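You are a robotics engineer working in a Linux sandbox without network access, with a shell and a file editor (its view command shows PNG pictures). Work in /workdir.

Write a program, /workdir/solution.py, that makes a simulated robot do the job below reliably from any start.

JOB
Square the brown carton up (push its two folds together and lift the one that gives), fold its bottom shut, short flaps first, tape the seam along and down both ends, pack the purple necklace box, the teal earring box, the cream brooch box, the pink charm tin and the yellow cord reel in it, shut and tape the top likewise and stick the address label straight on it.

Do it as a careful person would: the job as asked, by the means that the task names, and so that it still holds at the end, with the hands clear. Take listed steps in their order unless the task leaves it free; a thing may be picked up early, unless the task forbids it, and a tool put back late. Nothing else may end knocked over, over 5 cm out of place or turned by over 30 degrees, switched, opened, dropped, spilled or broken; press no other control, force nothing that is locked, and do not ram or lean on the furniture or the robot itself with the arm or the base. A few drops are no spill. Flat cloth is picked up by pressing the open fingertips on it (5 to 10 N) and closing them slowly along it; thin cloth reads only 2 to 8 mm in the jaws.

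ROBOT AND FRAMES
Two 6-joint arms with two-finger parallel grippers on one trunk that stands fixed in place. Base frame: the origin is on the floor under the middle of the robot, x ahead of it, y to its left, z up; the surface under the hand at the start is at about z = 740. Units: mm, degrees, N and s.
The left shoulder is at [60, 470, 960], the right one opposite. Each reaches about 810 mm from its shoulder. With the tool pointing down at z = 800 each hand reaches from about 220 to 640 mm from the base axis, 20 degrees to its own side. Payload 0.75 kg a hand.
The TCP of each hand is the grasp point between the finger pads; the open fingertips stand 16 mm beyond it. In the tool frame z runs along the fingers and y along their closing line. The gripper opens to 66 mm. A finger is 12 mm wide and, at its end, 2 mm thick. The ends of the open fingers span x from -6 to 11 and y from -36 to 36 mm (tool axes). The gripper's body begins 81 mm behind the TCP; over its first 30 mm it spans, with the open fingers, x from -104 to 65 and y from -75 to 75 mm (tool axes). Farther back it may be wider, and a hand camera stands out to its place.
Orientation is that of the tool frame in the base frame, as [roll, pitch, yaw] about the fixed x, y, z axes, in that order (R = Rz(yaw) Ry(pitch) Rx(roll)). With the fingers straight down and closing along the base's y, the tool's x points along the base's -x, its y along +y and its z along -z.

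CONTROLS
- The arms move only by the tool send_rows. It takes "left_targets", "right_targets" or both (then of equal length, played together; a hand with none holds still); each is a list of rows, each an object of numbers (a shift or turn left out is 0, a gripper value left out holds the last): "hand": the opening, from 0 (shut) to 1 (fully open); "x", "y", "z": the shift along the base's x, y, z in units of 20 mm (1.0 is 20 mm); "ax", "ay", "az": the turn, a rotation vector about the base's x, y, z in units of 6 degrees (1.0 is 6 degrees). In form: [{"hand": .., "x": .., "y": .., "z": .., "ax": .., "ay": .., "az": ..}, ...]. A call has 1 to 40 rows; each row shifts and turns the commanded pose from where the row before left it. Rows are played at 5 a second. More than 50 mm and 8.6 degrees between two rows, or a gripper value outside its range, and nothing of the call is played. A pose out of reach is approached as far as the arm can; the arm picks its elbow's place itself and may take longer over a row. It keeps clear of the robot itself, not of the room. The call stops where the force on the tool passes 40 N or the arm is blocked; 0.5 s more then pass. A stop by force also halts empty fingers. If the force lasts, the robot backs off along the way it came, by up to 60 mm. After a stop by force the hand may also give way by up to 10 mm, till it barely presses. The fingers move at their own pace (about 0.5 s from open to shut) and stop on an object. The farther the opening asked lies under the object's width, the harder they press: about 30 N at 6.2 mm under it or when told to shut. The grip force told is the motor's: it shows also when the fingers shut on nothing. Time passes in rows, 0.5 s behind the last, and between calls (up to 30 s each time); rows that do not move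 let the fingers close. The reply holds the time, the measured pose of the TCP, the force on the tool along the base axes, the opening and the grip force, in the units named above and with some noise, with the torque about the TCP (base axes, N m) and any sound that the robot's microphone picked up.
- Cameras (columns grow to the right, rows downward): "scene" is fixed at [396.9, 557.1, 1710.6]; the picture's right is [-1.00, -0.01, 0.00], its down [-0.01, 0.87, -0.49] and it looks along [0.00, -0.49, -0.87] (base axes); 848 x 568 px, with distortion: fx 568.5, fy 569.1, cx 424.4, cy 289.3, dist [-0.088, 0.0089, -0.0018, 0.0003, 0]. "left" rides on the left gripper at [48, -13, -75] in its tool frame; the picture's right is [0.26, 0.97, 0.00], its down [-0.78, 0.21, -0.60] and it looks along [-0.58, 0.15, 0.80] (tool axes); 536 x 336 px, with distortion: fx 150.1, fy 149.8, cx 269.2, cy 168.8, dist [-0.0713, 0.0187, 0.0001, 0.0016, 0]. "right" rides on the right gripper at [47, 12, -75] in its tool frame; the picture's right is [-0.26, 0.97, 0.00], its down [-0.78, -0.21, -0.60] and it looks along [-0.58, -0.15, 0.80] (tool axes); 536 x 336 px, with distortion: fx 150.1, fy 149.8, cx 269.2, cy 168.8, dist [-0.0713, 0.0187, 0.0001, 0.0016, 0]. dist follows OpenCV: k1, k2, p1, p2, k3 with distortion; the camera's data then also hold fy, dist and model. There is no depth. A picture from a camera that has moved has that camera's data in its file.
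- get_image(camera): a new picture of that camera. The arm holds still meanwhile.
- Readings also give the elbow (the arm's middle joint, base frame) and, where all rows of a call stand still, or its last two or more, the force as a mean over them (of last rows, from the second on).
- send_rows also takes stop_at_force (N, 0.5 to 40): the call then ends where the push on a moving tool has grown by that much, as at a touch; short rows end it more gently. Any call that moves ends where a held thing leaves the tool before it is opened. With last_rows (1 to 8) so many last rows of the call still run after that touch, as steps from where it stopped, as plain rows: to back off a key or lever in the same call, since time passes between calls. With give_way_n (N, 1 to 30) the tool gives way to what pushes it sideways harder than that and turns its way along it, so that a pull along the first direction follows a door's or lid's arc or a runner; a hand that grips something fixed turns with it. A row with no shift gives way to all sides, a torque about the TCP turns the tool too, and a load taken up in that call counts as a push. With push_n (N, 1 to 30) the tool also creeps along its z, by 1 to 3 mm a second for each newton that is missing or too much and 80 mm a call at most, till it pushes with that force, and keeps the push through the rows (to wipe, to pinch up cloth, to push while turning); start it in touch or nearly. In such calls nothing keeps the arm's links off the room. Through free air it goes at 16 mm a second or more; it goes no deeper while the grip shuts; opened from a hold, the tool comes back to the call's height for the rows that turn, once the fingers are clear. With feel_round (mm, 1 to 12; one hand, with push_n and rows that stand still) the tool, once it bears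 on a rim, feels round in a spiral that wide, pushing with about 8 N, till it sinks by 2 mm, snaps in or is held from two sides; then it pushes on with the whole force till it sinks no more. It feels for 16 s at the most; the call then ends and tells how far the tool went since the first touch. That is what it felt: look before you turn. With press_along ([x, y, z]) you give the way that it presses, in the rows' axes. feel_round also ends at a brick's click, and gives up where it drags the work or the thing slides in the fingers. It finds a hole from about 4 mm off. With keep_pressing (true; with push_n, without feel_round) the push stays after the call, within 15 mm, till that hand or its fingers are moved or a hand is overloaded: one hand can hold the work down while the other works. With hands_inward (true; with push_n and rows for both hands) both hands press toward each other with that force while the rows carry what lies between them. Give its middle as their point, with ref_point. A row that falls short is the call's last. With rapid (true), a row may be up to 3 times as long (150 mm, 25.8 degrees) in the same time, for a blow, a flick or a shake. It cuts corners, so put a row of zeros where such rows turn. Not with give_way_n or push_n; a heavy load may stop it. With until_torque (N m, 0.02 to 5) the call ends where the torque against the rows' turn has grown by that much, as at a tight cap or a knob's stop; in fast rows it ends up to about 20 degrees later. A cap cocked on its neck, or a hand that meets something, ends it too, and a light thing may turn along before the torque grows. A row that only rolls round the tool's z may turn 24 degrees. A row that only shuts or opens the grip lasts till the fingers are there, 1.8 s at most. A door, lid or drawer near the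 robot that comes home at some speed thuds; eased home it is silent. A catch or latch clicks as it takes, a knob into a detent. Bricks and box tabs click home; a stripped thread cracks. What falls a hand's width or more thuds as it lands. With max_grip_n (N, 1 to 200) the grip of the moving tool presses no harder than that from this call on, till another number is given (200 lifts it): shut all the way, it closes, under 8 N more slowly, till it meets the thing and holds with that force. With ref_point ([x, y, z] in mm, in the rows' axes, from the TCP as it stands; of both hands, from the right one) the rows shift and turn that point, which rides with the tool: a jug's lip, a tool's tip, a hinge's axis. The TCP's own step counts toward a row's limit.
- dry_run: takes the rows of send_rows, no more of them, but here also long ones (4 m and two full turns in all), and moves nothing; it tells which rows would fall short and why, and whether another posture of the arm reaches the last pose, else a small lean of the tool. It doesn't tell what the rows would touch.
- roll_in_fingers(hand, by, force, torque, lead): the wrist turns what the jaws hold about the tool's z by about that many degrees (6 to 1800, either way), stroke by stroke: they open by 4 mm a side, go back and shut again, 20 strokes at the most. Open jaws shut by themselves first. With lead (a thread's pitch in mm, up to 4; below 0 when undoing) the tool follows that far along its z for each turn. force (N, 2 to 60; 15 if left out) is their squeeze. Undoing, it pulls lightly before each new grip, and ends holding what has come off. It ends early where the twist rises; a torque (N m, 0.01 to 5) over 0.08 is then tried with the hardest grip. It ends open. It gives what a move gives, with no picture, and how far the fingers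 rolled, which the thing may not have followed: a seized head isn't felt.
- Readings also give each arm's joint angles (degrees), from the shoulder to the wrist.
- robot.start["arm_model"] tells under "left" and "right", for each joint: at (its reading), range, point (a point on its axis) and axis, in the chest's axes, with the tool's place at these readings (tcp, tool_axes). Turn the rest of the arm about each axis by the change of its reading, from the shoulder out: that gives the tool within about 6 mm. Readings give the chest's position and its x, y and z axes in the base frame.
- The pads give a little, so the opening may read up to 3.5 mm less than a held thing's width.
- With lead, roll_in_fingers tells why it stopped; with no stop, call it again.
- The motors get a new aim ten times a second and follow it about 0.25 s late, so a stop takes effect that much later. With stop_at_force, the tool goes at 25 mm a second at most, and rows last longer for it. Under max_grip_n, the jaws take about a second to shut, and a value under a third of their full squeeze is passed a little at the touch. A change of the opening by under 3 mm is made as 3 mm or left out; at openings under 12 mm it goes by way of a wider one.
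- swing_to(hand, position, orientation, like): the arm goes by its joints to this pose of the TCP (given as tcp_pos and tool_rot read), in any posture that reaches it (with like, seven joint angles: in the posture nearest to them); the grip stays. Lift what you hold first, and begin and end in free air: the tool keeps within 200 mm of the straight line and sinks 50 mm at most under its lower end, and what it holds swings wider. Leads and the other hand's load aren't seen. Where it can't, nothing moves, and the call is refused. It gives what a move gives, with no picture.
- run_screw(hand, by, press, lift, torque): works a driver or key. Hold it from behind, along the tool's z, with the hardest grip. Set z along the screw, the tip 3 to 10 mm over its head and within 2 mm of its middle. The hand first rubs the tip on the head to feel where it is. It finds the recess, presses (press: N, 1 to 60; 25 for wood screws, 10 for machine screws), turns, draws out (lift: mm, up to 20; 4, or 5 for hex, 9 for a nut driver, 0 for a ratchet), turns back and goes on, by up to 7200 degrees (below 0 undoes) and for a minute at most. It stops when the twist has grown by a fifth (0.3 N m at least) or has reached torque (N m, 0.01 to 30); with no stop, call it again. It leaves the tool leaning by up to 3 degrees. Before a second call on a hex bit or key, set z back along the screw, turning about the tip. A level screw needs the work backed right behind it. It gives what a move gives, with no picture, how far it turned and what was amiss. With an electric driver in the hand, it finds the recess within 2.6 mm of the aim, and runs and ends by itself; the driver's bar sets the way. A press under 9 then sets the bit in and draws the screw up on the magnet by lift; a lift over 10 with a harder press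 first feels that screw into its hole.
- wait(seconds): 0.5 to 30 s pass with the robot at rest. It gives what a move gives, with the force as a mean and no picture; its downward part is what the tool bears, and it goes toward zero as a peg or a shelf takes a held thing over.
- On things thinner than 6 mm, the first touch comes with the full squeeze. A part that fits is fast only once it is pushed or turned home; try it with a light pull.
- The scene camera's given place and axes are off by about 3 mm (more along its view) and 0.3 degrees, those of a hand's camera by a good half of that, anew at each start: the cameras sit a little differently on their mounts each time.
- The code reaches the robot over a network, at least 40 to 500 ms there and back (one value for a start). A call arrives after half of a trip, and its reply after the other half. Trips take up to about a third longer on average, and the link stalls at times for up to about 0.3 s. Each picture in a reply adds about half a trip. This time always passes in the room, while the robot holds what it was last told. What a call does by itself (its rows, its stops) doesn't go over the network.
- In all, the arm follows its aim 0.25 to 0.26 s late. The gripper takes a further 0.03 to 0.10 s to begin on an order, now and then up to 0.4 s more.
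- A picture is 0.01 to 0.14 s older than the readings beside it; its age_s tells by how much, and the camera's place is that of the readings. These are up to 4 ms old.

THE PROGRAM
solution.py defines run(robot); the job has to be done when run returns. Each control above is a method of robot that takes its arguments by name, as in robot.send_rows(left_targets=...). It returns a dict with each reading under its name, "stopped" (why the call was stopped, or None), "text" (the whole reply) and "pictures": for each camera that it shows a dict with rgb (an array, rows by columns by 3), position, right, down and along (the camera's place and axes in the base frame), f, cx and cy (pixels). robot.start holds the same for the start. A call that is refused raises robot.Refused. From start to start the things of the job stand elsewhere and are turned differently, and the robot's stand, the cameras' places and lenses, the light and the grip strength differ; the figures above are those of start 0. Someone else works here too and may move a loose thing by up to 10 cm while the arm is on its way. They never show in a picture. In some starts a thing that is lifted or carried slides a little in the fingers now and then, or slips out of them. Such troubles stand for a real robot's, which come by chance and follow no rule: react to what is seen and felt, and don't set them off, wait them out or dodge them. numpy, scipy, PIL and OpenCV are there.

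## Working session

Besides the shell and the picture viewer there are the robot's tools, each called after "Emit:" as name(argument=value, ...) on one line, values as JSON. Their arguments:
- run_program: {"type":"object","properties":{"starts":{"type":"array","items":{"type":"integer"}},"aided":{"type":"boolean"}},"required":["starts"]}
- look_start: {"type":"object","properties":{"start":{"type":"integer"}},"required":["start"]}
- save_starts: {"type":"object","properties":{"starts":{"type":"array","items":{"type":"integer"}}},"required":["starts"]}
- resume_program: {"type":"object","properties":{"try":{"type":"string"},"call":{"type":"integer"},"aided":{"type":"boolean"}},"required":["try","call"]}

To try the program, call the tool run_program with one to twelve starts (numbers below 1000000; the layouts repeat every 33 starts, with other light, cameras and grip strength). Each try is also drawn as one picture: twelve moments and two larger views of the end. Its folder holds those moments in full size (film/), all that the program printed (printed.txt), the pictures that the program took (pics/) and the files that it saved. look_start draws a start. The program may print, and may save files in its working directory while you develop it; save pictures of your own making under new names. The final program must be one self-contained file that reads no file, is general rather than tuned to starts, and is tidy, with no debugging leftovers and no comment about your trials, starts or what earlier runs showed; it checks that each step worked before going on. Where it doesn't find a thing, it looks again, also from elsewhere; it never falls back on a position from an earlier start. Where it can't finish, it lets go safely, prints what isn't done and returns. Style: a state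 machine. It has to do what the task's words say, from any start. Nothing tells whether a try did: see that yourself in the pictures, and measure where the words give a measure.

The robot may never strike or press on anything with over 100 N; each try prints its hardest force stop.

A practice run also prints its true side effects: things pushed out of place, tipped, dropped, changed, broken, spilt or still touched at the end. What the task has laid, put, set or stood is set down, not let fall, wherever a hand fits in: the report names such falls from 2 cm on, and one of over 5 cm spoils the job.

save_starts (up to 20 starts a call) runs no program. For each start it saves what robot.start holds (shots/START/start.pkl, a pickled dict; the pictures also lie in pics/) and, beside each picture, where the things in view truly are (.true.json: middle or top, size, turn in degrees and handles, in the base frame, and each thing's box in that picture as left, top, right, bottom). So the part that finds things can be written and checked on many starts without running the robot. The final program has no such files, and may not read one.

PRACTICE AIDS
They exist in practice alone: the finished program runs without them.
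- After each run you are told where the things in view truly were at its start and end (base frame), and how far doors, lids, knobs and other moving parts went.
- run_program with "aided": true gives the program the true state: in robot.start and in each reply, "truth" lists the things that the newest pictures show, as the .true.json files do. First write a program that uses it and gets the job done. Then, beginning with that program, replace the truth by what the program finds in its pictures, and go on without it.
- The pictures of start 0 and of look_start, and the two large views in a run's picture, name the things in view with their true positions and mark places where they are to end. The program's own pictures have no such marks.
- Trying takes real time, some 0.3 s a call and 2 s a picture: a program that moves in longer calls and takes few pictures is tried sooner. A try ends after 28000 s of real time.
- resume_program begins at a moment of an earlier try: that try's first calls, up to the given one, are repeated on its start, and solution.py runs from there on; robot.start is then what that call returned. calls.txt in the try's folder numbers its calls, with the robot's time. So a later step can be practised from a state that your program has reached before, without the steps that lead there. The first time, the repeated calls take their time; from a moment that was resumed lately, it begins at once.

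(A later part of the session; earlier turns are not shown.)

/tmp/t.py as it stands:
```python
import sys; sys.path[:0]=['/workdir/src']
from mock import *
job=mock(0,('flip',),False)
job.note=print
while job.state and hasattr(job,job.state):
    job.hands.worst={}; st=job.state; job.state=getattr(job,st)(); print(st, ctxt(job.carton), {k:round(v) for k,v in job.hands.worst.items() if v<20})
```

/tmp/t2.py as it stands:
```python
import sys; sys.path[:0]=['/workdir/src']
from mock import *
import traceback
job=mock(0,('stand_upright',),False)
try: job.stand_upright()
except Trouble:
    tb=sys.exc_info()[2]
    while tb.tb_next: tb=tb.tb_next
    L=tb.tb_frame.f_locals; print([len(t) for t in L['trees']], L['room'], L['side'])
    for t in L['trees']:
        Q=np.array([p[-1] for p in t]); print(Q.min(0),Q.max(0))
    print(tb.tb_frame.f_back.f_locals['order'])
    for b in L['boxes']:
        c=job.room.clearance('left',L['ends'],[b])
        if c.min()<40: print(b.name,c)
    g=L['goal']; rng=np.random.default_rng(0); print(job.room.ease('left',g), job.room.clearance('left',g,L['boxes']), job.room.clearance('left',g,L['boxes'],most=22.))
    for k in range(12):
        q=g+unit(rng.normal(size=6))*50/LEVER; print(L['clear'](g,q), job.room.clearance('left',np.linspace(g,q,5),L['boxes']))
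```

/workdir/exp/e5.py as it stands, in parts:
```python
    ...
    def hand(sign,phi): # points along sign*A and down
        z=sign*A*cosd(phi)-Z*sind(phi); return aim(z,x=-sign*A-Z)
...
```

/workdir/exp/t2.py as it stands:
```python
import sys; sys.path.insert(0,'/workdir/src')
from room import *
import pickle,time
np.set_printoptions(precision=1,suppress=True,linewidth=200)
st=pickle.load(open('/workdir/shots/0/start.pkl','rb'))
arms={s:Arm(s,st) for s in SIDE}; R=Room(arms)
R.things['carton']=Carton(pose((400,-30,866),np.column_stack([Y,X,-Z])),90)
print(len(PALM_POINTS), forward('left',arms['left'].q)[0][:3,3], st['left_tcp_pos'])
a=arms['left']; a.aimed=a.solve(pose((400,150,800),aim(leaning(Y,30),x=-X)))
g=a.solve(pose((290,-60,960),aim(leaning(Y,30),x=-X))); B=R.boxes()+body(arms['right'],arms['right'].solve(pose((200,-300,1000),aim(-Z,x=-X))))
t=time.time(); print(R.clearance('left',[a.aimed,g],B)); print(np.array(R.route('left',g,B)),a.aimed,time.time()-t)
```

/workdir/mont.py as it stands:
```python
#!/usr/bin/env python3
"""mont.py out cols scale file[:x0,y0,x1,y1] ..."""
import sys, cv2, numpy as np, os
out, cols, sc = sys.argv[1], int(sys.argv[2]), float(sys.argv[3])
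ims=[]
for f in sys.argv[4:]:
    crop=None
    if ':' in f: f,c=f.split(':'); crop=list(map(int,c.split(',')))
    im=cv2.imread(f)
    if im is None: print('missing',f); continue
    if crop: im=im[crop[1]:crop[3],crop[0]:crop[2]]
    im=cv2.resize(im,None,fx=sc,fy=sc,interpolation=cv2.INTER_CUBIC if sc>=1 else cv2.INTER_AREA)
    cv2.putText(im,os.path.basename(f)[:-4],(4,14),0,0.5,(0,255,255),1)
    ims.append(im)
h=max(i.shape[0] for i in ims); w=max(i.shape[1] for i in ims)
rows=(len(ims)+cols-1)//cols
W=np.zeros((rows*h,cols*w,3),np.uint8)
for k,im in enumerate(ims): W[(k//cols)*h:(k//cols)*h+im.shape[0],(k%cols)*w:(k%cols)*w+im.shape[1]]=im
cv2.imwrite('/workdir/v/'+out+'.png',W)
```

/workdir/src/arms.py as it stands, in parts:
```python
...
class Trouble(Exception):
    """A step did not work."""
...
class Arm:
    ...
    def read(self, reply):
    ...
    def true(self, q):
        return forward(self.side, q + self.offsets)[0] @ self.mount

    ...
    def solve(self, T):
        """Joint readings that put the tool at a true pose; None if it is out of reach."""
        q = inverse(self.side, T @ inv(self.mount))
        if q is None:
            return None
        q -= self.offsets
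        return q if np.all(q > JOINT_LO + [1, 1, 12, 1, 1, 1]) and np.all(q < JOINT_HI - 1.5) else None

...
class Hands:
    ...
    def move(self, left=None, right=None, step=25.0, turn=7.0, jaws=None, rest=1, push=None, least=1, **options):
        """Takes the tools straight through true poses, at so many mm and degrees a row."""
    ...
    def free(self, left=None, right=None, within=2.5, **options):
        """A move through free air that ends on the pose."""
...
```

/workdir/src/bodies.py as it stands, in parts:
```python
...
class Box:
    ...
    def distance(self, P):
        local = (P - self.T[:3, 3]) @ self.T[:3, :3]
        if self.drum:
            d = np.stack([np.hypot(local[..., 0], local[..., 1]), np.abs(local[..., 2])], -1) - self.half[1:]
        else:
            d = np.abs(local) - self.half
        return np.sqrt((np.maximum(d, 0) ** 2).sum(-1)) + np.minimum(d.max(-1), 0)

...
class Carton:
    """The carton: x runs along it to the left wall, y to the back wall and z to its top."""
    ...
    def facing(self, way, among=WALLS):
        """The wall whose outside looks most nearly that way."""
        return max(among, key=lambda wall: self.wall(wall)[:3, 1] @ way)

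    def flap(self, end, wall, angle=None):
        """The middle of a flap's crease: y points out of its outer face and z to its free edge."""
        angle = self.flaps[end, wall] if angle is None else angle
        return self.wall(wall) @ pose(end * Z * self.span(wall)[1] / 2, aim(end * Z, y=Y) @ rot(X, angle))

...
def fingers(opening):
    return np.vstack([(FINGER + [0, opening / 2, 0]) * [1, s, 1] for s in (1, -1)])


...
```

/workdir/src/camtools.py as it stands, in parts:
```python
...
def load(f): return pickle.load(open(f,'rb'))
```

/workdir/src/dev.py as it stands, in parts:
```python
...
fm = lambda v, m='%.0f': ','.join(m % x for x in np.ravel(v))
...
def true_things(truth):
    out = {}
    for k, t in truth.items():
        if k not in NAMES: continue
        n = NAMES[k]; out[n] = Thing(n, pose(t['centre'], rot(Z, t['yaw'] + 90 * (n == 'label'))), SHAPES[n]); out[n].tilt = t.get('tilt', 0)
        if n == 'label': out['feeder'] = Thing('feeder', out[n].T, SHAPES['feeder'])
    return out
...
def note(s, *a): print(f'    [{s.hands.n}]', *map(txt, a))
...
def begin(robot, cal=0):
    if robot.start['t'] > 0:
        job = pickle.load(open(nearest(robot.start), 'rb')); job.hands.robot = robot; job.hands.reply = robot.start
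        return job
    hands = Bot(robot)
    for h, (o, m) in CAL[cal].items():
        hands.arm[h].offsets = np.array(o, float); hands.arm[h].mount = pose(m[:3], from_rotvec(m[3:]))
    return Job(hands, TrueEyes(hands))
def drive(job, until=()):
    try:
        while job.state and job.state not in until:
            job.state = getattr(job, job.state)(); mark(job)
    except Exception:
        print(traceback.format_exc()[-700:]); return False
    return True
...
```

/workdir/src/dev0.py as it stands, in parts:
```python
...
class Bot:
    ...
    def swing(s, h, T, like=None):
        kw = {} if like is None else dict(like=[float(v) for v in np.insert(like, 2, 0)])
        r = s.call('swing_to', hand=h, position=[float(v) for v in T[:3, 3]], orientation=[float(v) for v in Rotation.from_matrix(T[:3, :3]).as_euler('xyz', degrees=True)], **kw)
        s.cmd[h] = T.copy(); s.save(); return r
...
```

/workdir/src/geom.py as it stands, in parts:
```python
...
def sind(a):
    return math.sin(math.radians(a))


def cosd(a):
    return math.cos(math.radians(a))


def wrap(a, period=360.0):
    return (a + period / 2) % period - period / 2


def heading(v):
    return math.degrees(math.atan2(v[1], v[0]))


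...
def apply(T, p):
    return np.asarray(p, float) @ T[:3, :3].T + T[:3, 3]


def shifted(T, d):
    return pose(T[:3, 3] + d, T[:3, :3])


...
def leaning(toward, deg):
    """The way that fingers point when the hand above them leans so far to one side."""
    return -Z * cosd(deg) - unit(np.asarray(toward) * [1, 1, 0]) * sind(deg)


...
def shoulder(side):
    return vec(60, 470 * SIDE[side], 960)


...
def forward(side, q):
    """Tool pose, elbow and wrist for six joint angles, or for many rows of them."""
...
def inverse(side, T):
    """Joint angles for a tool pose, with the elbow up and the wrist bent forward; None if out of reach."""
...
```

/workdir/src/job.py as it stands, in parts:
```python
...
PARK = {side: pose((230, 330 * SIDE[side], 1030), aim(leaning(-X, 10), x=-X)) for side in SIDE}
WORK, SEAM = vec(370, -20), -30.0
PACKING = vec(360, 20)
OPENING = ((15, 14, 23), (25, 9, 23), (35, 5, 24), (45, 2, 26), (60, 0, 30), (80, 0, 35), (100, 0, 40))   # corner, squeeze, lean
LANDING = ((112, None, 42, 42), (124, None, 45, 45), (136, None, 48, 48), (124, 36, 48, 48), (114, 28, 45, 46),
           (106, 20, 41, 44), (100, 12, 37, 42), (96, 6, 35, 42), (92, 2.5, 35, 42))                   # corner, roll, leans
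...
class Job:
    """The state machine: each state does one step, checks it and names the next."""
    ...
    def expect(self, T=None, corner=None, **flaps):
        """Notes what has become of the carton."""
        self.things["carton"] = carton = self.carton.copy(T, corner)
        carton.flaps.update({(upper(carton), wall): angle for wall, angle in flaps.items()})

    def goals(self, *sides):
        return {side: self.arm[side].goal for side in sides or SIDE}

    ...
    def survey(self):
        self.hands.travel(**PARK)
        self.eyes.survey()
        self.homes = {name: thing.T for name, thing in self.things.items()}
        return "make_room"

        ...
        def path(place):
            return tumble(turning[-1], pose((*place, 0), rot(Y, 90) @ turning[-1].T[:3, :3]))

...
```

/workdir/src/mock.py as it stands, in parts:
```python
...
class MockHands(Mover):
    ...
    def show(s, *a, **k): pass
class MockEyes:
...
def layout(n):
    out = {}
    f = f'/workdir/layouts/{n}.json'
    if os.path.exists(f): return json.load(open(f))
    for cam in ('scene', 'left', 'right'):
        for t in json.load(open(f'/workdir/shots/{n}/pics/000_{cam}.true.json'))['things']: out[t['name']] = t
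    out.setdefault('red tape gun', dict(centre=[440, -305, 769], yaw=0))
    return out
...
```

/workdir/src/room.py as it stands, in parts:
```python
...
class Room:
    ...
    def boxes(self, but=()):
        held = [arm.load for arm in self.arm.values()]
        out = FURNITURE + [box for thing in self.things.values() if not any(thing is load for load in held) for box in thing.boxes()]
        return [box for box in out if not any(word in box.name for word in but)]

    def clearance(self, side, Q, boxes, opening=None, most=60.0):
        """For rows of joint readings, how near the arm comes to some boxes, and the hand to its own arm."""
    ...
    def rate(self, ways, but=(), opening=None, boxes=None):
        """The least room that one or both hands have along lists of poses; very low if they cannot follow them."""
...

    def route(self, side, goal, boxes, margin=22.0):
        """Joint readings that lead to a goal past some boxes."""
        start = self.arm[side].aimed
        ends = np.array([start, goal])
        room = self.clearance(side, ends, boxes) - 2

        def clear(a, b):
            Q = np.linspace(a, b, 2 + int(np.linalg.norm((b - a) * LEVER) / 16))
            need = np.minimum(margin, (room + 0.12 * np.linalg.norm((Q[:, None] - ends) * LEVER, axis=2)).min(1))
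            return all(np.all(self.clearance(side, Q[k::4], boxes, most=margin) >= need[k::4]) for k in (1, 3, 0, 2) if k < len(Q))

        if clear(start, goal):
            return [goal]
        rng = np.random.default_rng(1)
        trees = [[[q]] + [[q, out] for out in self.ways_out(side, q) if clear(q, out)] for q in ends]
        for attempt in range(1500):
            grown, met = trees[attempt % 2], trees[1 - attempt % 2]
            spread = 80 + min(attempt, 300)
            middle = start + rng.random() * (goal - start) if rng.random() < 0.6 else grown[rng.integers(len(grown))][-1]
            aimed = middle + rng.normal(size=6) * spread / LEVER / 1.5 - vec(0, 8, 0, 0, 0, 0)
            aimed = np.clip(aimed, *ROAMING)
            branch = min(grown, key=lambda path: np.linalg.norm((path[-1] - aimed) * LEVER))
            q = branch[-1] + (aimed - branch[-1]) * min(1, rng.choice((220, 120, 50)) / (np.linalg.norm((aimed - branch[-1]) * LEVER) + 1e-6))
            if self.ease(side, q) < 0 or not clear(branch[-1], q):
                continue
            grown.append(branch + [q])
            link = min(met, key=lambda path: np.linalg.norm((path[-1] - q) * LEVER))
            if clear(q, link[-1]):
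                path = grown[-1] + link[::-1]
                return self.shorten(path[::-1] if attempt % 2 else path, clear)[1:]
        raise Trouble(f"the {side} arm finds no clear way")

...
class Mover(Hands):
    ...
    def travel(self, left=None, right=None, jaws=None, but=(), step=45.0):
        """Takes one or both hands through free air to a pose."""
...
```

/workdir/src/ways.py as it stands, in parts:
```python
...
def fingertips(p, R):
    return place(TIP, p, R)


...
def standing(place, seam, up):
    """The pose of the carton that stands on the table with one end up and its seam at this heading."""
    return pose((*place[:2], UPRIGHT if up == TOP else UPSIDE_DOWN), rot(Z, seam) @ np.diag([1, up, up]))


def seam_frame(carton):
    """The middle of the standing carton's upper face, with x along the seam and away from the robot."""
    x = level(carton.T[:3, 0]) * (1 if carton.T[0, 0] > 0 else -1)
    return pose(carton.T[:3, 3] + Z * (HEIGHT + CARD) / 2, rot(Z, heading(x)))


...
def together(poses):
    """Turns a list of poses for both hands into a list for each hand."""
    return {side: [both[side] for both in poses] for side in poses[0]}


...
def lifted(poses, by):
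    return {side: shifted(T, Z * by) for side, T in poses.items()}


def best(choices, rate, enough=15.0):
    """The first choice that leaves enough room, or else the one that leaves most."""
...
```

```bash
cd /workdir/src; cat >> /tmp/t2.py <<'E'
    arm=job.arm['left']; T=arm.true(g); print(T)
    for way in (-T[:3,2],Z,Y):
        for by in (10,20,40,90):
            q=arm.solve(shifted(T,way*by)); print(way,by,q,None if q is None else [(b.name,round(job.room.clearance('left',q,[b])[0])) for b in L['boxes'] if job.room.clearance('left',q,[b])[0]<25])
E
python3 /tmp/t2.py | tail -18
```

```text
False [19.  11.4  3.9 -0.6  3.2]
False [19.  12.6 10.2  8.3  0.3]
[[ -0.5  -0.    0.9 317. ]
 [ -0.    1.    0.   76.8]
 [ -0.9   0.   -0.5 819. ]
 [  0.    0.    0.    1. ]]
[-0.9 -0.   0.5] 10 [ 79.2  36.  108.2 -79.3  60.  138.4] [('platform', 22), ('carton back top flap', 23)]
[-0.9 -0.   0.5] 20 [ 80.4  35.1 108.7 -78.2  60.7 138.1] [('platform', 13)]
[-0.9 -0.   0.5] 40 [ 82.9  33.3 109.5 -75.8  62.4 137.4] [('platform', -2)]
[-0.9 -0.   0.5] 90 [ 89.1  29.2 110.4 -70.1  67.1 135.3] [('platform', 12)]
[0. 0. 1.] 10 [ 78.   35.4 107.9 -79.7  59.4 137.3] [('carton back top flap', 19)]
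[0. 0. 1.] 20 [ 78.   34.  108.  -78.9  59.7 135.7] [('carton back top flap', 19)]
[0. 0. 1.] 40 [ 78.   31.  108.2 -77.4  60.2 132.6] [('carton back top flap', 19)]
[0. 0. 1.] 90 [ 78.   24.3 107.4 -73.4  62.1 124.3] [('carton back top flap', 19)]
[0. 1. 0.] 10 [ 77.7  35.9 110.1 -81.5  58.8 140.3] [('carton back top flap', 10)]
[0. 1. 0.] 20 [ 77.3  34.9 112.5 -82.6  58.4 141.9] [('carton back top flap', 5)]
[0. 1. 0.] 40 [ 76.7  33.  117.2 -84.9  57.8 145. ] [('carton back top flap', 16)]
[0. 1. 0.] 90 [ 74.5  28.6 128.2 -91.   56.6 152.9] []
```

```bash
cd /workdir/src; python3 - <<'E'
s=open('room.py').read()
s=s.replace('''    def route(self, side, goal, boxes, margin=22.0):
        """Joint readings that lead to a goal past some boxes."""
''','''    def route(self, side, goal, boxes):
        """Joint readings that lead to a goal past some boxes, as wide of them as can be."""
        for margin, attempts in ((22, 150), (15, 400), (8, 800)):
            if path := self.search(side, goal, boxes, float(margin), attempts):
                return path
        raise Trouble(f"the {side} arm finds no clear way")

    def search(self, side, goal, boxes, margin, attempts):
''').replace("for attempt in range(1500):","for attempt in range(attempts):").replace("spread = 80 + min(attempt, 300)","spread = 100 + min(2 * attempt, 300)")
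s=s.replace('''clear)[1:]
        raise Trouble(f"the {side} arm finds no clear way")''','''clear)[1:]
        return None''')
open('room.py','w').write(s)
E
time python3 /tmp/t.py 2>&1 | head -8
```

```text
0 fetch_gun {'gun r': -10} 
(465, 0) 11.33421276484603 11.533970400022483
flip c=465,0,852 x=-0.00,-0.00,1.00 z=-1.00,0.00,-0.00 th=90.0 B=90,90,90,90 T=0,0,0,0 {'ease l': 12, 'ease r': 12, 'gun r': 11}
[360.   20.  792.2] (30, -55) 10.727493817551533
stand_upright c=360,20,792 x=0.87,-0.50,0.00 z=0.00,0.00,1.00 th=90.0 B=90,90,90,90 T=0,0,0,0 {'ease l': 11, 'platform l': 17, 'ease r': 16, 'gun r': 15}
real	0m13.173s
user	0m13.049s
sys	0m0.250s
```

Emit:
resume_program(try="080_start0", call=173, aided=true)

```text
start 0: the program ran to its end; ended at 429 s after 12 calls; force stops 0; side effects: none; picture: runs/081_start0/film.png
truly, at the start (base frame, mm): brown carton middle [484.0, 89.0, 742.0], turned -87.0 degrees; purple necklace box middle [355.0, 327.0, 765.0], turned 92.0 degrees; teal earring box middle [459.0, 288.0, 767.0], turned 92.0 degrees; cream brooch box middle [451.0, 381.0, 766.0], turned 92.0 degrees; pink charm tin middle [558.0, 296.0, 768.0], turned 95.0 degrees; yellow cord reel middle [551.0, 390.0, 769.0], turned 95.0 degrees; address label middle [405.0, -452.0, 815.0], turned -93.0 degrees; brown carton back bottom flap middle [402.0, -65.0, 751.0], turned to 0.0 degrees (shut 90.0, open 0.0); brown carton back wall middle [491.0, -61.0, 751.0], turned to 178.0 degrees (shut 90.0, open 0.0); brown carton front bottom flap middle [396.0, 85.0, 742.0], turned to 0.0 degrees (shut 90.0, open 0.0); brown carton left bottom flap middle [398.0, 120.0, 748.0], turned to 0.0 degrees (shut 90.0, open 0.0); brown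 carton back top flap middle [580.0, -57.0, 751.0], turned to 0.0 degrees (shut 90.0, open 0.0); brown carton left wall middle [483.0, 124.0, 748.0], turned to 2.0 degrees (shut 90.0, open 0.0); red tape gun middle [450.0, -293.0, 769.0], turned -3.0 degrees; grey project board middle [460.0, 336.0, 745.0], turned 95.0 degrees; brown carton front top flap middle [573.0, 92.0, 742.0], turned to 0.0 degrees (shut 90.0, open 0.0)
truly, at the end (base frame, mm): brown carton middle [322.0, -48.0, 792.0], turned 148.0 degrees; purple necklace box middle [355.0, 327.0, 765.0], turned 92.0 degrees; brown carton inside top [363.0, 17.0, 748.0], turned 148.0 degrees; teal earring box middle [459.0, 288.0, 767.0], turned 92.0 degrees; cream brooch box middle [451.0, 381.0, 766.0], turned 92.0 degrees; pink charm tin middle [558.0, 296.0, 768.0], turned 95.0 degrees; yellow cord reel middle [551.0, 390.0, 769.0], turned 95.0 degrees; address label middle [405.0, -452.0, 815.0], turned -93.0 degrees; brown carton front top flap middle [322.0, -49.0, 881.0], turned to -0.9 degrees (shut 90.0, open 0.0); brown carton back top flap middle [398.0, 85.0, 881.0], turned to 0.0 degrees (shut 90.0, open 0.0); brown carton right top flap middle [265.0, 78.0, 877.0], turned to 0.4 degrees (shut 90.0, open 0.0); brown carton left top flap middle [455.0, -40.0, 877.0], turned to 0.0 degrees (shut 90.0, open 0.0); brown carton back wall middle [398.0, 85.0, 792.0], turned to 92.6 degrees (shut 90.0, open 0.0); brown carton right wall middle [265.0, 78.0, 792.0], turned to 87.4 degrees (shut 90.0, open 0.0); brown carton left wall middle [455.0, -40.0, 792.0], turned to 87.4 degrees (shut 90.0, open 0.0); brown carton left bottom flap middle [422.0, -22.0, 747.0], turned to 92.4 degrees (shut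 90.0, open 0.0)
truly, parts that move: brown carton back bottom flap turns from 90 (shut) to 0 (open) degrees: 0 at the start, 0 to 90.4 on the way, 90.4 at the end; brown carton back wall turns from 90 (shut) to 0 (open) degrees: 178 at the start, 92.6 to 178 on the way, 92.6 at the end; brown carton front bottom flap turns from 90 (shut) to 0 (open) degrees: 0 at the start, 0 to 90.4 on the way, 90.3 at the end; brown carton left bottom flap turns from 90 (shut) to 0 (open) degrees: 0 at the start, 0 to 95.3 on the way, 92.4 at the end; brown carton back top flap turns from 90 (shut) to 0 (open) degrees: 0 at the start, -1.8 to 1.7 on the way, 0 at the end; brown carton left wall turns from 90 (shut) to 0 (open) degrees: 2 at the start, 2 to 87.4 on the way, 87.4 at the end; brown carton front top flap turns from 90 (shut) to 0 (open) degrees: 0 at the start, -1.1 to 0.5 on the way, -0.9 at the end; brown carton right wall turns from 90 (shut) to 0 (open) degrees: 87.4 at the start, 87.4 to 87.4 on the way, 87.4 at the end
    [173] 360.0,20.0,792.2 (30, -55) 11.0
    [184]  c=360,19,792 x=0.85,-0.53,-0.00 z=-0.00,-0.00,1.00 th=87.4 B=90,92,90,91 T=-1,0,0,0 off 1/2
[185] t=429 spread
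```

```bash
cd /workdir
cat > exp/p1.py <<'E'
import sys; sys.path[:0]=['/workdir/src']
from mock import *
hands=MockHands(pickle.load(open('/workdir/shots/0/start.pkl','rb'))); room=hands.room; arm=hands.arm['left']
c=Carton(standing((360,20),-30,TOP),90)
for w in WALLS: c.flaps[BOTTOM,w]=90
for w in LONG: c.flaps[TOP,w]=-64
B=[b for b in c.boxes() if 'bottom' not in b.name]; S=seam_frame(c); S[2,3]=0
def clear(T,op):
    P=apply(T,np.vstack([fingers(op),PALM_POINTS]))
    return min(b.distance(P).min() for b in B)
for label,tip,op in (('floor',772,56),('upper',804,56)):
  for nm,x in (('D405 far',-X),('D405 near',X),('D405 left',-Y),('D405 right',Y)):
    print(label,nm,'reach',[round(room.rate({'left':[S@fingertips((a,0,tip),aim(-Z,x=x))]},boxes=[])) for a in (-40,0,40)])
    for across in (-36,-28,-20,0,20,28,36):
        print('   ',across,[round(clear(S@fingertips((a,across,tip),aim(-Z,x=x)),op)) for a in (-40,-30,-20,0,20,30,40)])
E
python3 exp/p1.py
python3 - <<'E'
import sys; sys.path[:0]=['/workdir/src']
from mock import *
for n in range(33):
    t=true_things(layout(n)); print(n,[(round(np.linalg.norm(t[g].T[:2,3]-(60,470))) if g in t else None) for g in GOODS], fm(t['board'].T[:2,3]) if 'board' in t else None, end=' | ' if n%2==0 else '\n')
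E
```

```text
floor D405 far reach [24, 18, 6]
    -36 [-1, -1, -1, -1, -1, -1, -1]
    -28 [1, 1, 1, -1, 1, 1, 1]
    -20 [2, 2, 2, -1, 1, 2, 1]
    0 [10, 15, 15, -1, 1, 4, 1]
    20 [2, 2, 2, -1, 1, 2, 1]
    28 [1, 1, 1, -1, 1, 1, 1]
    36 [-1, -1, -1, -1, -1, -1, -1]
floor D405 near reach [20, 18, 6]
    -36 [-1, -1, -1, -1, -1, -1, -1]
    -28 [1, 1, 1, -1, 1, 1, 1]
    -20 [1, 2, 1, -1, 2, 2, 2]
    0 [1, 4, 1, -1, 15, 15, 10]
    20 [1, 2, 1, -1, 2, 2, 2]
    28 [1, 1, 1, -1, 1, 1, 1]
    36 [-1, -1, -1, -1, -1, -1, -1]
floor D405 left reach [24, 18, 6]
    -36 [-1, -1, -1, -1, -1, -1, -1]
    -28 [1, 3, 3, 3, 3, 3, 1]
    -20 [1, 5, 6, 6, 6, 5, 1]
    0 [1, 5, 15, 18, 15, 5, 1]
    20 [1, 5, 13, 13, 13, 5, 1]
    28 [1, 5, 10, 10, 10, 5, 1]
    36 [1, 5, 6, 6, 6, 5, 1]
floor D405 right reach [24, 18, 6]
    -36 [1, 5, 6, 6, 6, 5, 1]
    -28 [1, 5, 10, 10, 10, 5, 1]
    -20 [1, 5, 13, 13, 13, 5, 1]
    0 [1, 5, 15, 18, 15, 5, 1]
    20 [1, 5, 6, 6, 6, 5, 1]
    28 [1, 3, 3, 3, 3, 3, 1]
    36 [-1, -1, -1, -1, -1, -1, -1]
upper D405 far reach [28, 20, 5]
    -36 [-1, -1, -1, -1, -1, -1, -1]
    -28 [1, 1, 1, 1, 1, 1, 1]
    -20 [9, 9, 9, 8, 3, 6, 9]
    0 [10, 20, 25, 8, 3, 6, 9]
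    20 [9, 9, 9, 8, 3, 6, 9]
    28 [1, 1, 1, 1, 1, 1, 1]
    36 [-1, -1, -1, -1, -1, -1, -1]
upper D405 near reach [20, 18, 5]
    -36 [-1, -1, -1, -1, -1, -1, -1]
    -28 [1, 1, 1, 1, 1, 1, 1]
    -20 [9, 6, 3, 8, 9, 9, 9]
    0 [9, 6, 3, 8, 25, 20, 10]
    20 [9, 6, 3, 8, 9, 9, 9]
    28 [1, 1, 1, 1, 1, 1, 1]
    36 [-1, -1, -1, -1, -1, -1, -1]
upper D405 left reach [28, 20, 5]
    -36 [1, 5, 15, 20, 15, 5, 1]
    -28 [1, 5, 15, 27, 15, 5, 1]
    -20 [1, 5, 15, 35, 15, 5, 1]
    0 [1, 5, 15, 35, 15, 5, 1]
    20 [1, 5, 15, 31, 15, 5, 1]
    28 [1, 5, 15, 24, 15, 5, 1]
    36 [1, 5, 15, 17, 15, 5, 1]
upper D405 right reach [28, 20, 5]
    -36 [1, 5, 15, 17, 15, 5, 1]
    -28 [1, 5, 15, 24, 15, 5, 1]
    -20 [1, 5, 15, 31, 15, 5, 1]
    0 [1, 5, 15, 35, 15, 5, 1]
    20 [1, 5, 15, 35, 15, 5, 1]
    28 [1, 5, 15, 27, 15, 5, 1]
    36 [1, 5, 15, 20, 15, 5, 1]
0 [328, 439, 401, 528, 497] 460,336 | 1 [571, 496, 588, 485, 578] None
2 [316, 301, 387, 358, 433] 383,347 | 3 [382, 488, 433, 568, 521] 512,374
4 [385, 493, 440, 575, 530] 453,215 | 5 [640, 547, 538, 448, 438] 584,364
6 [494, 385, 423, 292, 341] 436,341 | 7 [583, 509, 474, 423, 379] 525,333
8 [333, 427, 441, 527, 539] 489,388 | 9 [628, 545, 520, 453, 422] 573,354
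10 [530, 435, 429, 337, 329] 468,352 | 11 [556, 495, 588, 499, 592] None
12 [496, 424, 517, 419, 513] 523,384 | 13 [669, 559, 615, 478, 544] None
14 [328, 383, 434, 475, 517] 464,392 | 15 [561, 463, 465, 363, 365] None
16 [650, 566, 542, 473, 444] None | 17 [389, 453, 498, 547, 584] 519,335
18 [409, 519, 492, 613, 590] 552,341 | 19 [580, 607, 514, 603, 509] 601,332
20 [640, 552, 534, 457, 435] None | 21 [318, 415, 348, 485, 430] 428,362
22 [546, 436, 470, 341, 383] None | 23 [610, 506, 518, 406, 421] 538,306
24 [521, 427, 420, 329, 320] 442,306 | 25 [432, 542, 504, 632, 600] None
26 [532, 566, 472, 570, 477] 560,337 | 27 [327, 422, 434, 523, 532] 446,278
28 [503, 502, 415, 478, 385] 496,337 | 29 [428, 508, 424, 557, 484] 510,344
30 [438, 545, 489, 624, 576] None | 31 [468, 431, 524, 464, 550] 534,400
32 [399, 410, 486, 479, 546] 504,388 | 
```

```bash
cd /workdir; cat > exp/p2.py <<'E'
import sys; sys.path[:0]=['/workdir/src']
from mock import *
hands=MockHands(pickle.load(open('/workdir/shots/0/start.pkl','rb'))); room=hands.room; arm=hands.arm['left']
for n in range(33):
    t=true_things(layout(n)); room.things.clear(); room.things.update(t)
    for g in GOODS:
        T=t[g].T; d=T[:2,3]-(60,470); r=np.linalg.norm(d)
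        if r<565: continue
        half=t[g].parts[0].half; out=[]
        yaws=range(0,360,20) if t[g].parts[0].drum else (0,180)
        for side in (0,6,12):
            b=(-999,)
            for yaw in yaws:
                for tilt in (0,10,-10,20,-20,30,-30,40,-40):
                    for s in {side,-side}:
                        for off in ((0,-30,30) if g==GOODS[0] else (0,)):
                            G=T@fingertips((off,0,half[2]-12),rot(Z,yaw)@aim(-Z,x=X)@rot(Y,tilt)@rot(X,s))
                            q=arm.solve(G)
                            if q is None: continue
                            reach=np.linalg.norm(forward('left',q)[2]-shoulder('left'))
                            b=max(b,(min(10,round((590-reach)/2)),-abs(tilt),-abs(off)))
            out.append(b)
        print(n,g,round(r),'angle %.0f'%abs(wrap(heading(T[:3,0])-heading(d),180)),out)
E
python3 exp/p2.py
```

```text
1 necklace box 571 angle 24 [(10, 0, -30), (10, 0, 0), (10, 0, 0)]
1 brooch box 588 angle 13 [(10, -10, 0), (10, -10, 0), (10, -10, 0)]
1 cord reel 578 angle 0 [(10, -10, 0), (10, 0, 0), (10, 0, 0)]
3 charm tin 568 angle 56 [(10, 0, 0), (10, 0, 0), (10, 0, 0)]
4 charm tin 575 angle 57 [(10, -10, 0), (10, 0, 0), (10, 0, 0)]
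5 necklace box 640 angle 83 [(-999,), (-999,), (0, -10, -30)]
7 necklace box 583 angle 68 [(10, -10, -30), (10, 0, 0), (10, 0, 0)]
9 necklace box 628 angle 73 [(-999,), (5, -30, -30), (10, -10, -30)]
11 brooch box 588 angle 6 [(10, -10, 0), (10, -10, 0), (10, -10, 0)]
11 cord reel 592 angle 7 [(10, -10, 0), (10, 0, 0), (10, 0, 0)]
13 necklace box 669 angle 61 [(-999,), (3, -40, -30), (10, -40, -30)]
13 brooch box 615 angle 52 [(10, -30, 0), (10, -20, 0), (10, -10, 0)]
16 necklace box 650 angle 75 [(-999,), (-999,), (4, -30, -30)]
16 earring box 566 angle 68 [(10, 0, 0), (10, 0, 0), (10, 0, 0)]
17 cord reel 584 angle 62 [(10, -10, 0), (10, 0, 0), (10, 0, 0)]
18 charm tin 613 angle 72 [(10, -20, 0), (10, -10, 0), (10, 0, 0)]
18 cord reel 590 angle 80 [(10, -10, 0), (10, 0, 0), (10, 0, 0)]
19 necklace box 580 angle 14 [(10, 0, -30), (10, 0, -30), (10, 0, -30)]
19 earring box 607 angle 3 [(10, -10, 0), (10, -10, 0), (10, -10, 0)]
19 charm tin 603 angle 3 [(10, -10, 0), (10, -10, 0), (10, 0, 0)]
20 necklace box 640 angle 78 [(-999,), (-999,), (4, -20, -30)]
23 necklace box 610 angle 86 [(-999,), (2, 0, -30), (10, 0, 0)]
25 charm tin 632 angle 66 [(10, -20, 0), (10, -20, 0), (10, -20, 0)]
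25 cord reel 600 angle 74 [(10, -10, 0), (10, -10, 0), (10, 0, 0)]
26 earring box 566 angle 1 [(10, 0, 0), (10, 0, 0), (10, 0, 0)]
26 charm tin 570 angle 8 [(10, -10, 0), (10, 0, 0), (10, 0, 0)]
30 charm tin 624 angle 55 [(10, -20, 0), (10, -20, 0), (10, -10, 0)]
30 cord reel 576 angle 63 [(10, -10, 0), (10, 0, 0), (10, 0, 0)]
```

```bash
cd /workdir/src; python3 - <<'E'
s=open('job.py').read()
s=s.replace('''PACKING = vec(360, 20)''','''PACKING = vec(360, 20)
FLOOR = TABLE + 8
SLOTS = dict(zip(GOODS, ((28, 0, 0), (-29, 32, 0), (-29, -32, 0), (0, 28, 32), (0, -28, 30))))       # along, across, up''')
s+='''
    def spread(self):
        """Bends both long flaps far outward, so that they stay open wide enough for the hand."""
        hands, carton = self.hands, self.carton
        walls = {side: carton.facing(Y * SIDE[side], LONG) for side in SIDE}
        outward = {side: carton.wall(wall)[:3, 1] for side, wall in walls.items()}

        def at(out, up, lean=22):
            return {side: fingertips(apply(carton.flap(TOP, wall, 0), (0, out, up)), aim(leaning(outward[side], lean), x=-outward[side]))
                    for side, wall in walls.items()}

        def arc(start, end):
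            return [at(55 * sind(a) - 3 * cosd(a), 55 * cosd(a) + 3 * sind(a), np.interp(a, (45, 100), (22, 12))) for a in np.linspace(start, end, 6)]

        hands.travel(**at(-26, 110), jaws={side: 0 for side in SIDE})
        hands.free(**at(-26, 60), step=12)
        hands.move(**together([at(0, 54), at(37, 41)]), step=6, push={side: way * 4 for side, way in outward.items()}, rest=0)
        self.hands.show('45'); self.eyes.carton(keep=False)
        hands.move(**together(arc(45, 118)), step=8, push={side: -Z * 4 for side in SIDE}, rest=35)
        self.hands.show('118'); self.eyes.carton(keep=False)
        hands.move(**together(arc(118, 55)), step=12, push={side: 0 * Z for side in SIDE}, rest=0)
        hands.move(**lifted(self.goals(), 70))
        self.expect(**{wall: -66.0 for wall in LONG})
        hands.travel(right=PARK["right"])
        self.eyes.carton()
        self.packed = []
        return "pack"

    def support(self, thing):
        return thing.T[2, 3] - thing.parts[0].half[2]

    def pick(self, thing, grip):
        """The left hand takes one of the goods and lifts it."""
        hands, arm = self.hands, self.arm["left"]
        hands.travel(left=shifted(grip, Z * 55), jaws={"left": OPEN})
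        hands.free(left=shifted(grip, Z * 22), step=12)
        hands.move(left=grip, step=6)
        hands.grip(left=0, max_grip_n=14, rest=6)
        arm.opening = arm.jaws
        arm.load, arm.hold = thing, inv(arm.at) @ thing.T
        hands.move(left=shifted(grip, Z * 55), step=12)
        self.hands.show('picked', 'l')

    def put(self, way, opening):
        """The left hand takes what it holds down along some poses, lets go and comes back."""
        hands, arm = self.hands, self.arm["left"]
        hands.travel(left=way[0], step=35)
        hands.free(left=way[1], step=12)
        hands.move(left=way[2:], step=7)
        self.hands.show('down', 'l')
        arm.load.T, arm.load = arm.at @ arm.hold, None
        hands.grip(left=opening, max_grip_n=200)
        hands.move(left=way[::-1], step=12)

    def pack(self):
        """Sets the next of the goods down in the carton, clear of where the short flaps will swing."""
        name = GOODS[len(self.packed)]
        thing = self.eyes.thing(name)
        half, seam = thing.parts[0].half, seam_frame(self.carton)
        along, across, up = SLOTS[name]
        tip = FLOOR + up + 2 * half[2] - 8 - seam[2, 3]

        def grip(yaw, tilt):
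            return thing.T @ fingertips(Z * (half[2] - 10), rot(Z, yaw) @ aim(-Z, x=X) @ rot(Y, tilt))

        def way(tilt, sign):
            R = aim(-Z, x=Y * sign) @ rot(Y, tilt)
            return [seam @ fingertips((along * share, across, max(tip, z)), R) for share, z in ((0.4, 55), (0.4, 15), (0.4, -15), (1, -40), (1, -99))]

        def rate(choice):
            yaw, tilt, sign = choice
            return min(self.rate({"left": [shifted(grip(yaw, tilt), Z * 55), grip(yaw, tilt)]}, (name, "board"), OPEN),
                       self.rate({"left": way(tilt, sign)}, GOODS + ("bottom flap", "table"), 2 * half[1] + 8) + 3)

        yaws = range(0, 360, 30) if thing.parts[0].drum else (0, 180)
        (yaw, tilt, sign), room = best([(yaw, tilt, sign) for tilt in (0, 10, -10) for sign in (1, -1) for yaw in yaws], rate, 8)
        self.note(name, yaw, tilt, sign, room)
        self.pick(thing, grip(yaw, tilt))
        self.put(way(tilt, sign), 2 * half[1] + 8)
        self.packed.append(name)
        self.eyes.thing(name); self.note(name, (inv(seam) @ thing.T)[:3, 3], heading((inv(seam) @ thing.T)[:3, 0]))
        self.eyes.carton()
        return "pack" if len(self.packed) < len(GOODS) else "close_short"
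'''
open('job.py','w').write(s)
E
cat > /tmp/t.py <<'E'
import sys; sys.path[:0]=['/workdir/src']
from mock import *
hands=MockHands(pickle.load(open('/workdir/shots/0/start.pkl','rb'))); job=Job(hands,MockEyes(hands,layout(0))); job.survey()
c=Carton(standing((360,20),-30,TOP),90)
for w in WALLS: c.flaps[BOTTOM,w]=90
job.things['carton']=c; job.state='spread'
job.note=print
while job.state and hasattr(job,job.state):
    job.hands.worst={}; st=job.state; t=time.time(); job.state=getattr(job,st)(); print(st, '%.1f'%(time.time()-t), {k:round(v) for k,v in job.hands.worst.items() if v<10})
E
python3 /tmp/t.py | cut -c1-200
```

```text
Traceback (most recent call last):
  File "/tmp/t.py", line 9, in <module>
    job.hands.worst={}; st=job.state; t=time.time(); job.state=getattr(job,st)(); print(st, '%.1f'%(time.time()-t), {k:round(v) for k,v in job.hands.worst.items() if v<10})
                                                               ~~~~~~~~~~~~~~~^^
  File "/workdir/src/job.py", line 429, in spread
    hands.travel(**at(-26, 110), jaws={side: 0 for side in SIDE})
    ~~~~~~~~~~~~^^^^^^^^^^^^^^^^^^^^^^^^^^^^^^^^^^^^^^^^^^^^^^^^^
  File "/workdir/src/room.py", line 166, in travel
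    raise Trouble("a hand cannot reach its place")
arms.Trouble: a hand cannot reach its place
```

```bash
cd /workdir/src; cat > /tmp/t2.py <<'E'
import sys; sys.path[:0]=['/workdir/src']
from mock import *
hands=MockHands(pickle.load(open('/workdir/shots/0/start.pkl','rb'))); job=Job(hands,MockEyes(hands,layout(0))); job.survey()
for seam in (-30,-15):
  c=Carton(standing((360,20),seam,TOP),90)
  for side in SIDE:
    wall=c.facing(Y*SIDE[side],LONG); o=c.wall(wall)[:3,1]
    for sg in (1,-1):
      for lean in (10,22,35):
        print(seam,side,sg,lean,[fm(inverse(side,fingertips(apply(c.flap(TOP,wall,0),(0,out,up)),aim(leaning(o,lean),x=-o*sg)))) for out,up in ((-26,110),(50,-25))])
E
python3 /tmp/t2.py
```

```text
-30 left 1 10 ['47,32,62,10,84,107', '39,36,82,11,62,94']
-30 left 1 22 ['43,29,68,22,78,99', '34,36,84,25,61,81']
-30 left 1 35 ['38,29,74,36,75,89', '29,38,85,40,64,69']
-30 left -1 10 ['47,32,62,10,84,-73', '39,36,82,11,62,-86']
-30 left -1 22 ['43,29,68,22,78,-81', '34,36,84,25,61,-99']
-30 left -1 35 ['38,29,74,36,75,-91', '29,38,85,40,64,-111']
-30 right 1 10 ['58,27,70,0,73,178', '58,23,105,1,43,178']
-30 right 1 22 ['58,18,86,1,54,178', '58,18,116,2,24,176']
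-30 right 1 35 ['58,12,100,2,33,176', '57,16,126,28,3,150']
-30 right -1 10 ['58,27,70,0,73,-2', '58,23,105,1,43,-2']
-30 right -1 22 ['58,18,86,1,54,-2', '58,18,116,2,24,-4']
-30 right -1 35 ['58,12,100,2,33,-4', '57,16,126,28,3,-30']
-15 left 1 10 ['48,27,70,9,78,122', '40,29,94,11,53,109']
-15 left 1 22 ['44,23,79,21,69,113', '35,28,99,28,49,92']
-15 left 1 35 ['39,20,88,36,62,99', '30,29,103,47,49,72']
-15 left -1 10 ['48,27,70,9,78,-58', '40,29,94,11,53,-71']
-15 left -1 22 ['44,23,79,21,69,-67', '35,28,99,28,49,-88']
-15 left -1 35 ['39,20,88,36,62,-81', '30,29,103,47,49,-108']
-15 right 1 10 ['56,28,69,3,74,160', '52,24,102,6,44,154']
-15 right 1 22 ['54,20,84,9,56,155', '50,20,113,20,29,139']
-15 right 1 35 ['52,14,97,22,38,143', '47,18,122,64,18,93']
-15 right -1 10 ['56,28,69,3,74,-20', '52,24,102,6,44,-26']
-15 right -1 22 ['54,20,84,9,56,-25', '50,20,113,20,29,-41']
-15 right -1 35 ['52,14,97,22,38,-37', '47,18,122,64,18,-87']
```

```bash
cd /workdir/src; python3 - <<'E'
s=open('job.py').read()
s=s.replace("aim(leaning(outward[side], lean), x=-outward[side]))","aim(leaning(outward[side], lean), x=-seam_frame(carton)[:3, 0]))").replace("def at(out, up, lean=22)","def at(out, up, lean=25)").replace("(45, 100), (22, 12)","(45, 100), (22, 10)")
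open('job.py','w').write(s)
E
python3 /tmp/t.py | cut -c1-200
cat > /workdir/solution.py <<'E'
import sys; sys.path[:0]=['/workdir/src','/workdir/exp']
from dev import *
def run(robot):
    j=begin(robot); drive(j,('close_short',))
E
```

```text
spread 0.5 {}
necklace box 0 0 1 10.000000000000076
necklace box [ 28.   -0.  -80.5] 90.0
pack 0.6 {'ease l': 9, 'necklace box l': -10}
earring box 0 0 -1 8.999999999999929
earring box [-29.   32.  -78.5] -90.00000000000001
pack 0.7 {'necklace box l': 0, 'earring box l': -10}
brooch box 0 0 1 8.999999999999961
brooch box [-29.  -32.  -79.5] 90.00000000000001
pack 0.6 {'necklace box l': -2, 'brooch box l': -10}
charm tin 0 0 1 20.70592587853737
charm tin [  0.  28. -45.] 90.0
pack 0.6 {'necklace box l': 4, 'earring box l': 0, 'brooch box l': 9, 'charm tin l': -10}
cord reel 0 0 1 10.385635713648753
cord reel [  0.  -28.  -46.5] 90.0
pack 0.6 {'ease l': 7, 'necklace box l': 2, 'brooch box l': 0, 'charm tin l': 9, 'cord reel l': -10}
```

Emit:
resume_program(try="081_start0", call=185, aided=true)

```text
start 0: the program ran to its end; ended at 633 s after 106 calls; force stops 0; side effects: none; picture: runs/082_start0/film.png
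truly, at the start (base frame, mm): brown carton middle [484.0, 89.0, 742.0], turned -87.0 degrees; purple necklace box middle [355.0, 327.0, 765.0], turned 92.0 degrees; teal earring box middle [459.0, 288.0, 767.0], turned 92.0 degrees; cream brooch box middle [451.0, 381.0, 766.0], turned 92.0 degrees; pink charm tin middle [558.0, 296.0, 768.0], turned 95.0 degrees; yellow cord reel middle [551.0, 390.0, 769.0], turned 95.0 degrees; address label middle [405.0, -452.0, 815.0], turned -93.0 degrees; brown carton back bottom flap middle [402.0, -65.0, 751.0], turned to 0.0 degrees (shut 90.0, open 0.0); brown carton back wall middle [491.0, -61.0, 751.0], turned to 178.0 degrees (shut 90.0, open 0.0); brown carton front bottom flap middle [396.0, 85.0, 742.0], turned to 0.0 degrees (shut 90.0, open 0.0); brown carton left bottom flap middle [398.0, 120.0, 748.0], turned to 0.0 degrees (shut 90.0, open 0.0); brown carton back top flap middle [580.0, -57.0, 751.0], turned to 0.0 degrees (shut 90.0, open 0.0); brown carton left wall middle [483.0, 124.0, 748.0], turned to 2.0 degrees (shut 90.0, open 0.0); red tape gun middle [450.0, -293.0, 769.0], turned -3.0 degrees; grey project board middle [460.0, 336.0, 745.0], turned 95.0 degrees; brown carton front top flap middle [573.0, 92.0, 742.0], turned to 0.0 degrees (shut 90.0, open 0.0)
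truly, at the end (base frame, mm): brown carton middle [320.0, -50.0, 792.0], turned 147.0 degrees; purple necklace box middle [381.0, 4.0, 760.0], turned 58.0 degrees; brown carton inside top [361.0, 15.0, 748.0], turned 147.0 degrees; teal earring box middle [354.0, 64.0, 762.0], turned -123.0 degrees; cream brooch box middle [319.0, 12.0, 762.0], turned -123.0 degrees; pink charm tin middle [375.0, 40.0, 793.0], turned 58.0 degrees; yellow cord reel middle [343.0, -8.0, 793.0], turned 57.0 degrees; address label middle [405.0, -452.0, 815.0], turned -93.0 degrees; brown carton front top flap middle [301.0, -80.0, 857.0], turned to -68.9 degrees (shut 90.0, open 0.0); brown carton left top flap middle [453.0, -44.0, 877.0], turned to 0.0 degrees (shut 90.0, open 0.0); brown carton right top flap middle [265.0, 77.0, 877.0], turned to 0.3 degrees (shut 90.0, open 0.0); brown carton back top flap middle [416.0, 113.0, 857.0], turned to -67.9 degrees (shut 90.0, open 0.0); brown carton back wall middle [397.0, 83.0, 792.0], turned to 92.6 degrees (shut 90.0, open 0.0); brown carton left wall middle [453.0, -44.0, 792.0], turned to 87.4 degrees (shut 90.0, open 0.0); brown carton right wall middle [265.0, 77.0, 792.0], turned to 87.4 degrees (shut 90.0, open 0.0); brown carton front bottom flap middle [341.0, -18.0, 742.0], turned to 90.3 degrees (shut 90.0, open 0.0)
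truly, parts that move: brown carton back bottom flap turns from 90 (shut) to 0 (open) degrees: 0 at the start, 0 to 90.4 on the way, 90.3 at the end; brown carton back wall turns from 90 (shut) to 0 (open) degrees: 178 at the start, 92.5 to 178 on the way, 92.6 at the end; brown carton front bottom flap turns from 90 (shut) to 0 (open) degrees: 0 at the start, 0 to 90.3 on the way, 90.3 at the end; brown carton left bottom flap turns from 90 (shut) to 0 (open) degrees: 0 at the start, 0 to 92.3 on the way, 90 at the end; brown carton back top flap turns from 90 (shut) to 0 (open) degrees: 0 at the start, -114.4 to 0.8 on the way, -67.9 at the end; brown carton left wall turns from 90 (shut) to 0 (open) degrees: 2 at the start, 2 to 87.4 on the way, 87.4 at the end; brown carton front top flap turns from 90 (shut) to 0 (open) degrees: 0 at the start, -115.9 to 0.5 on the way, -68.9 at the end; brown carton right top flap turns from 90 (shut) to 0 (open) degrees: 0.4 at the start, 0.3 to 0.4 on the way, 0.3 at the end
  [189] 45 | L p=419,118,901 e=-2,-5,3 r=-1,-0,0 F=-0,-8,6 j=0 | R p=299,-84,899 e=-1,1,0 r=1,-0,0 F=10,16,-4 j=0
    [190]  c=358,16,792 x=0.85,-0.53,0.00 z=0.00,0.00,1.00 th=87.4 B=90,92,90,91 T=-45,0,-45,0 off 4/0
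  [192] 118 | L p=426,129,837 e=-0,-2,2 r=-0,-0,0 F=3,-2,9 j=0 | R p=294,-92,836 e=0,1,0 r=0,-0,-0 F=-5,-9,7 j=0
    [193]  c=359,16,792 x=0.85,-0.53,-0.00 z=-0.00,-0.00,1.00 th=87.4 B=90,92,90,90 T=-116,0,-114,0 off 3/0
    [197]  c=359,16,792 x=0.84,-0.54,-0.00 z=0.00,0.00,1.00 th=87.4 B=90,92,90,90 T=-69,0,-68,0 off 3/1
[198] t=459 pack
    [201] necklace box 0 0 1 8.9
  [206] picked | L p=356,327,842 e=1,0,2 r=-0,0,-0 F=-2,-0,-10 j=49
  [209] down | L p=384,2,784 e=1,2,0 r=0,0,-0 F=1,-1,4 j=49
    [214] necklace box 25.4,2.2,-84.5 89.5
    [215]  c=359,16,792 x=0.84,-0.54,0.00 z=0.00,0.00,1.00 th=87.4 B=90,92,90,90 T=-69,0,-68,0 off 0/0
[216] t=492 pack
    [219] earring box 0 0 -1 8.8
  [224] picked | L p=459,289,845 e=-0,1,1 r=-0,-0,0 F=-2,1,-9 j=44
  [227] down | L p=352,58,788 e=-0,0,-0 r=0,-0,0 F=2,-4,4 j=44
    [232] earring box -30.6,37.8,-82.4 -90.5
    [233]  c=359,16,792 x=0.84,-0.54,0.00 z=0.00,0.00,1.00 th=87.4 B=90,92,90,90 T=-69,0,-68,0 off 0/0
[234] t=526 pack
    [237] brooch box 0 10 -1 6.7
  [242] picked | L p=453,379,843 e=2,1,1 r=-0,0,0 F=-2,1,-10 j=48
  [245] down | L p=319,9,785 e=-1,2,-1 r=0,-0,0 F=2,-4,4 j=48
    [250] brooch box -32.1,-24.9,-82.4 -90.5
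    [251]  c=359,16,792 x=0.84,-0.54,0.00 z=0.00,0.00,1.00 th=87.4 B=90,92,90,90 T=-69,0,-68,0 off 1/0
[252] t=564 pack
    [255] charm tin 0 0 1 19.6
  [261] picked | L p=558,294,847 e=0,-2,1 r=0,-0,0 F=-2,1,-9 j=46
  [265] down | L p=375,41,824 e=1,1,1 r=0,0,-0 F=3,-4,4 j=46
    [270] charm tin 1.0,28.6,-51.4 90.7
    [271]  c=359,16,792 x=0.84,-0.54,0.00 z=-0.00,0.00,1.00 th=87.4 B=90,90,90,90 T=-69,0,-68,0 off 0/0
[272] t=600 pack
    [275] cord reel 0 0 1 8.7
  [281] picked | L p=552,388,850 e=1,-2,2 r=0,-0,-0 F=-2,0,-7 j=44
  [284] down | L p=344,-8,821 e=0,-1,-1 r=0,0,0 F=3,-4,5 j=44
    [289] cord reel -0.0,-29.1,-51.5 89.7
    [290]  c=359,16,792 x=0.84,-0.54,0.00 z=0.00,0.00,1.00 th=87.4 B=90,90,90,90 T=-69,0,-68,0 off 0/0
[291] t=633 close_short
```

```bash
cd /workdir/runs/082_start0
python3 /workdir/mont.py m 2 2 0290s.png:250,120,650,420 0289l.png:68,0,468,300 0257l.png:68,0,468,300 0255l.png:68,0,468,300 2>/dev/null || python3 /workdir/mont.py m 2 2 0290s.png:250,120,650,420 0288l.png:68,0,468,300 0254l.png:68,0,468,300 0200l.png:68,0,468,300
```

```text
missing 0289l.png
missing 0257l.png
missing 0255l.png
```

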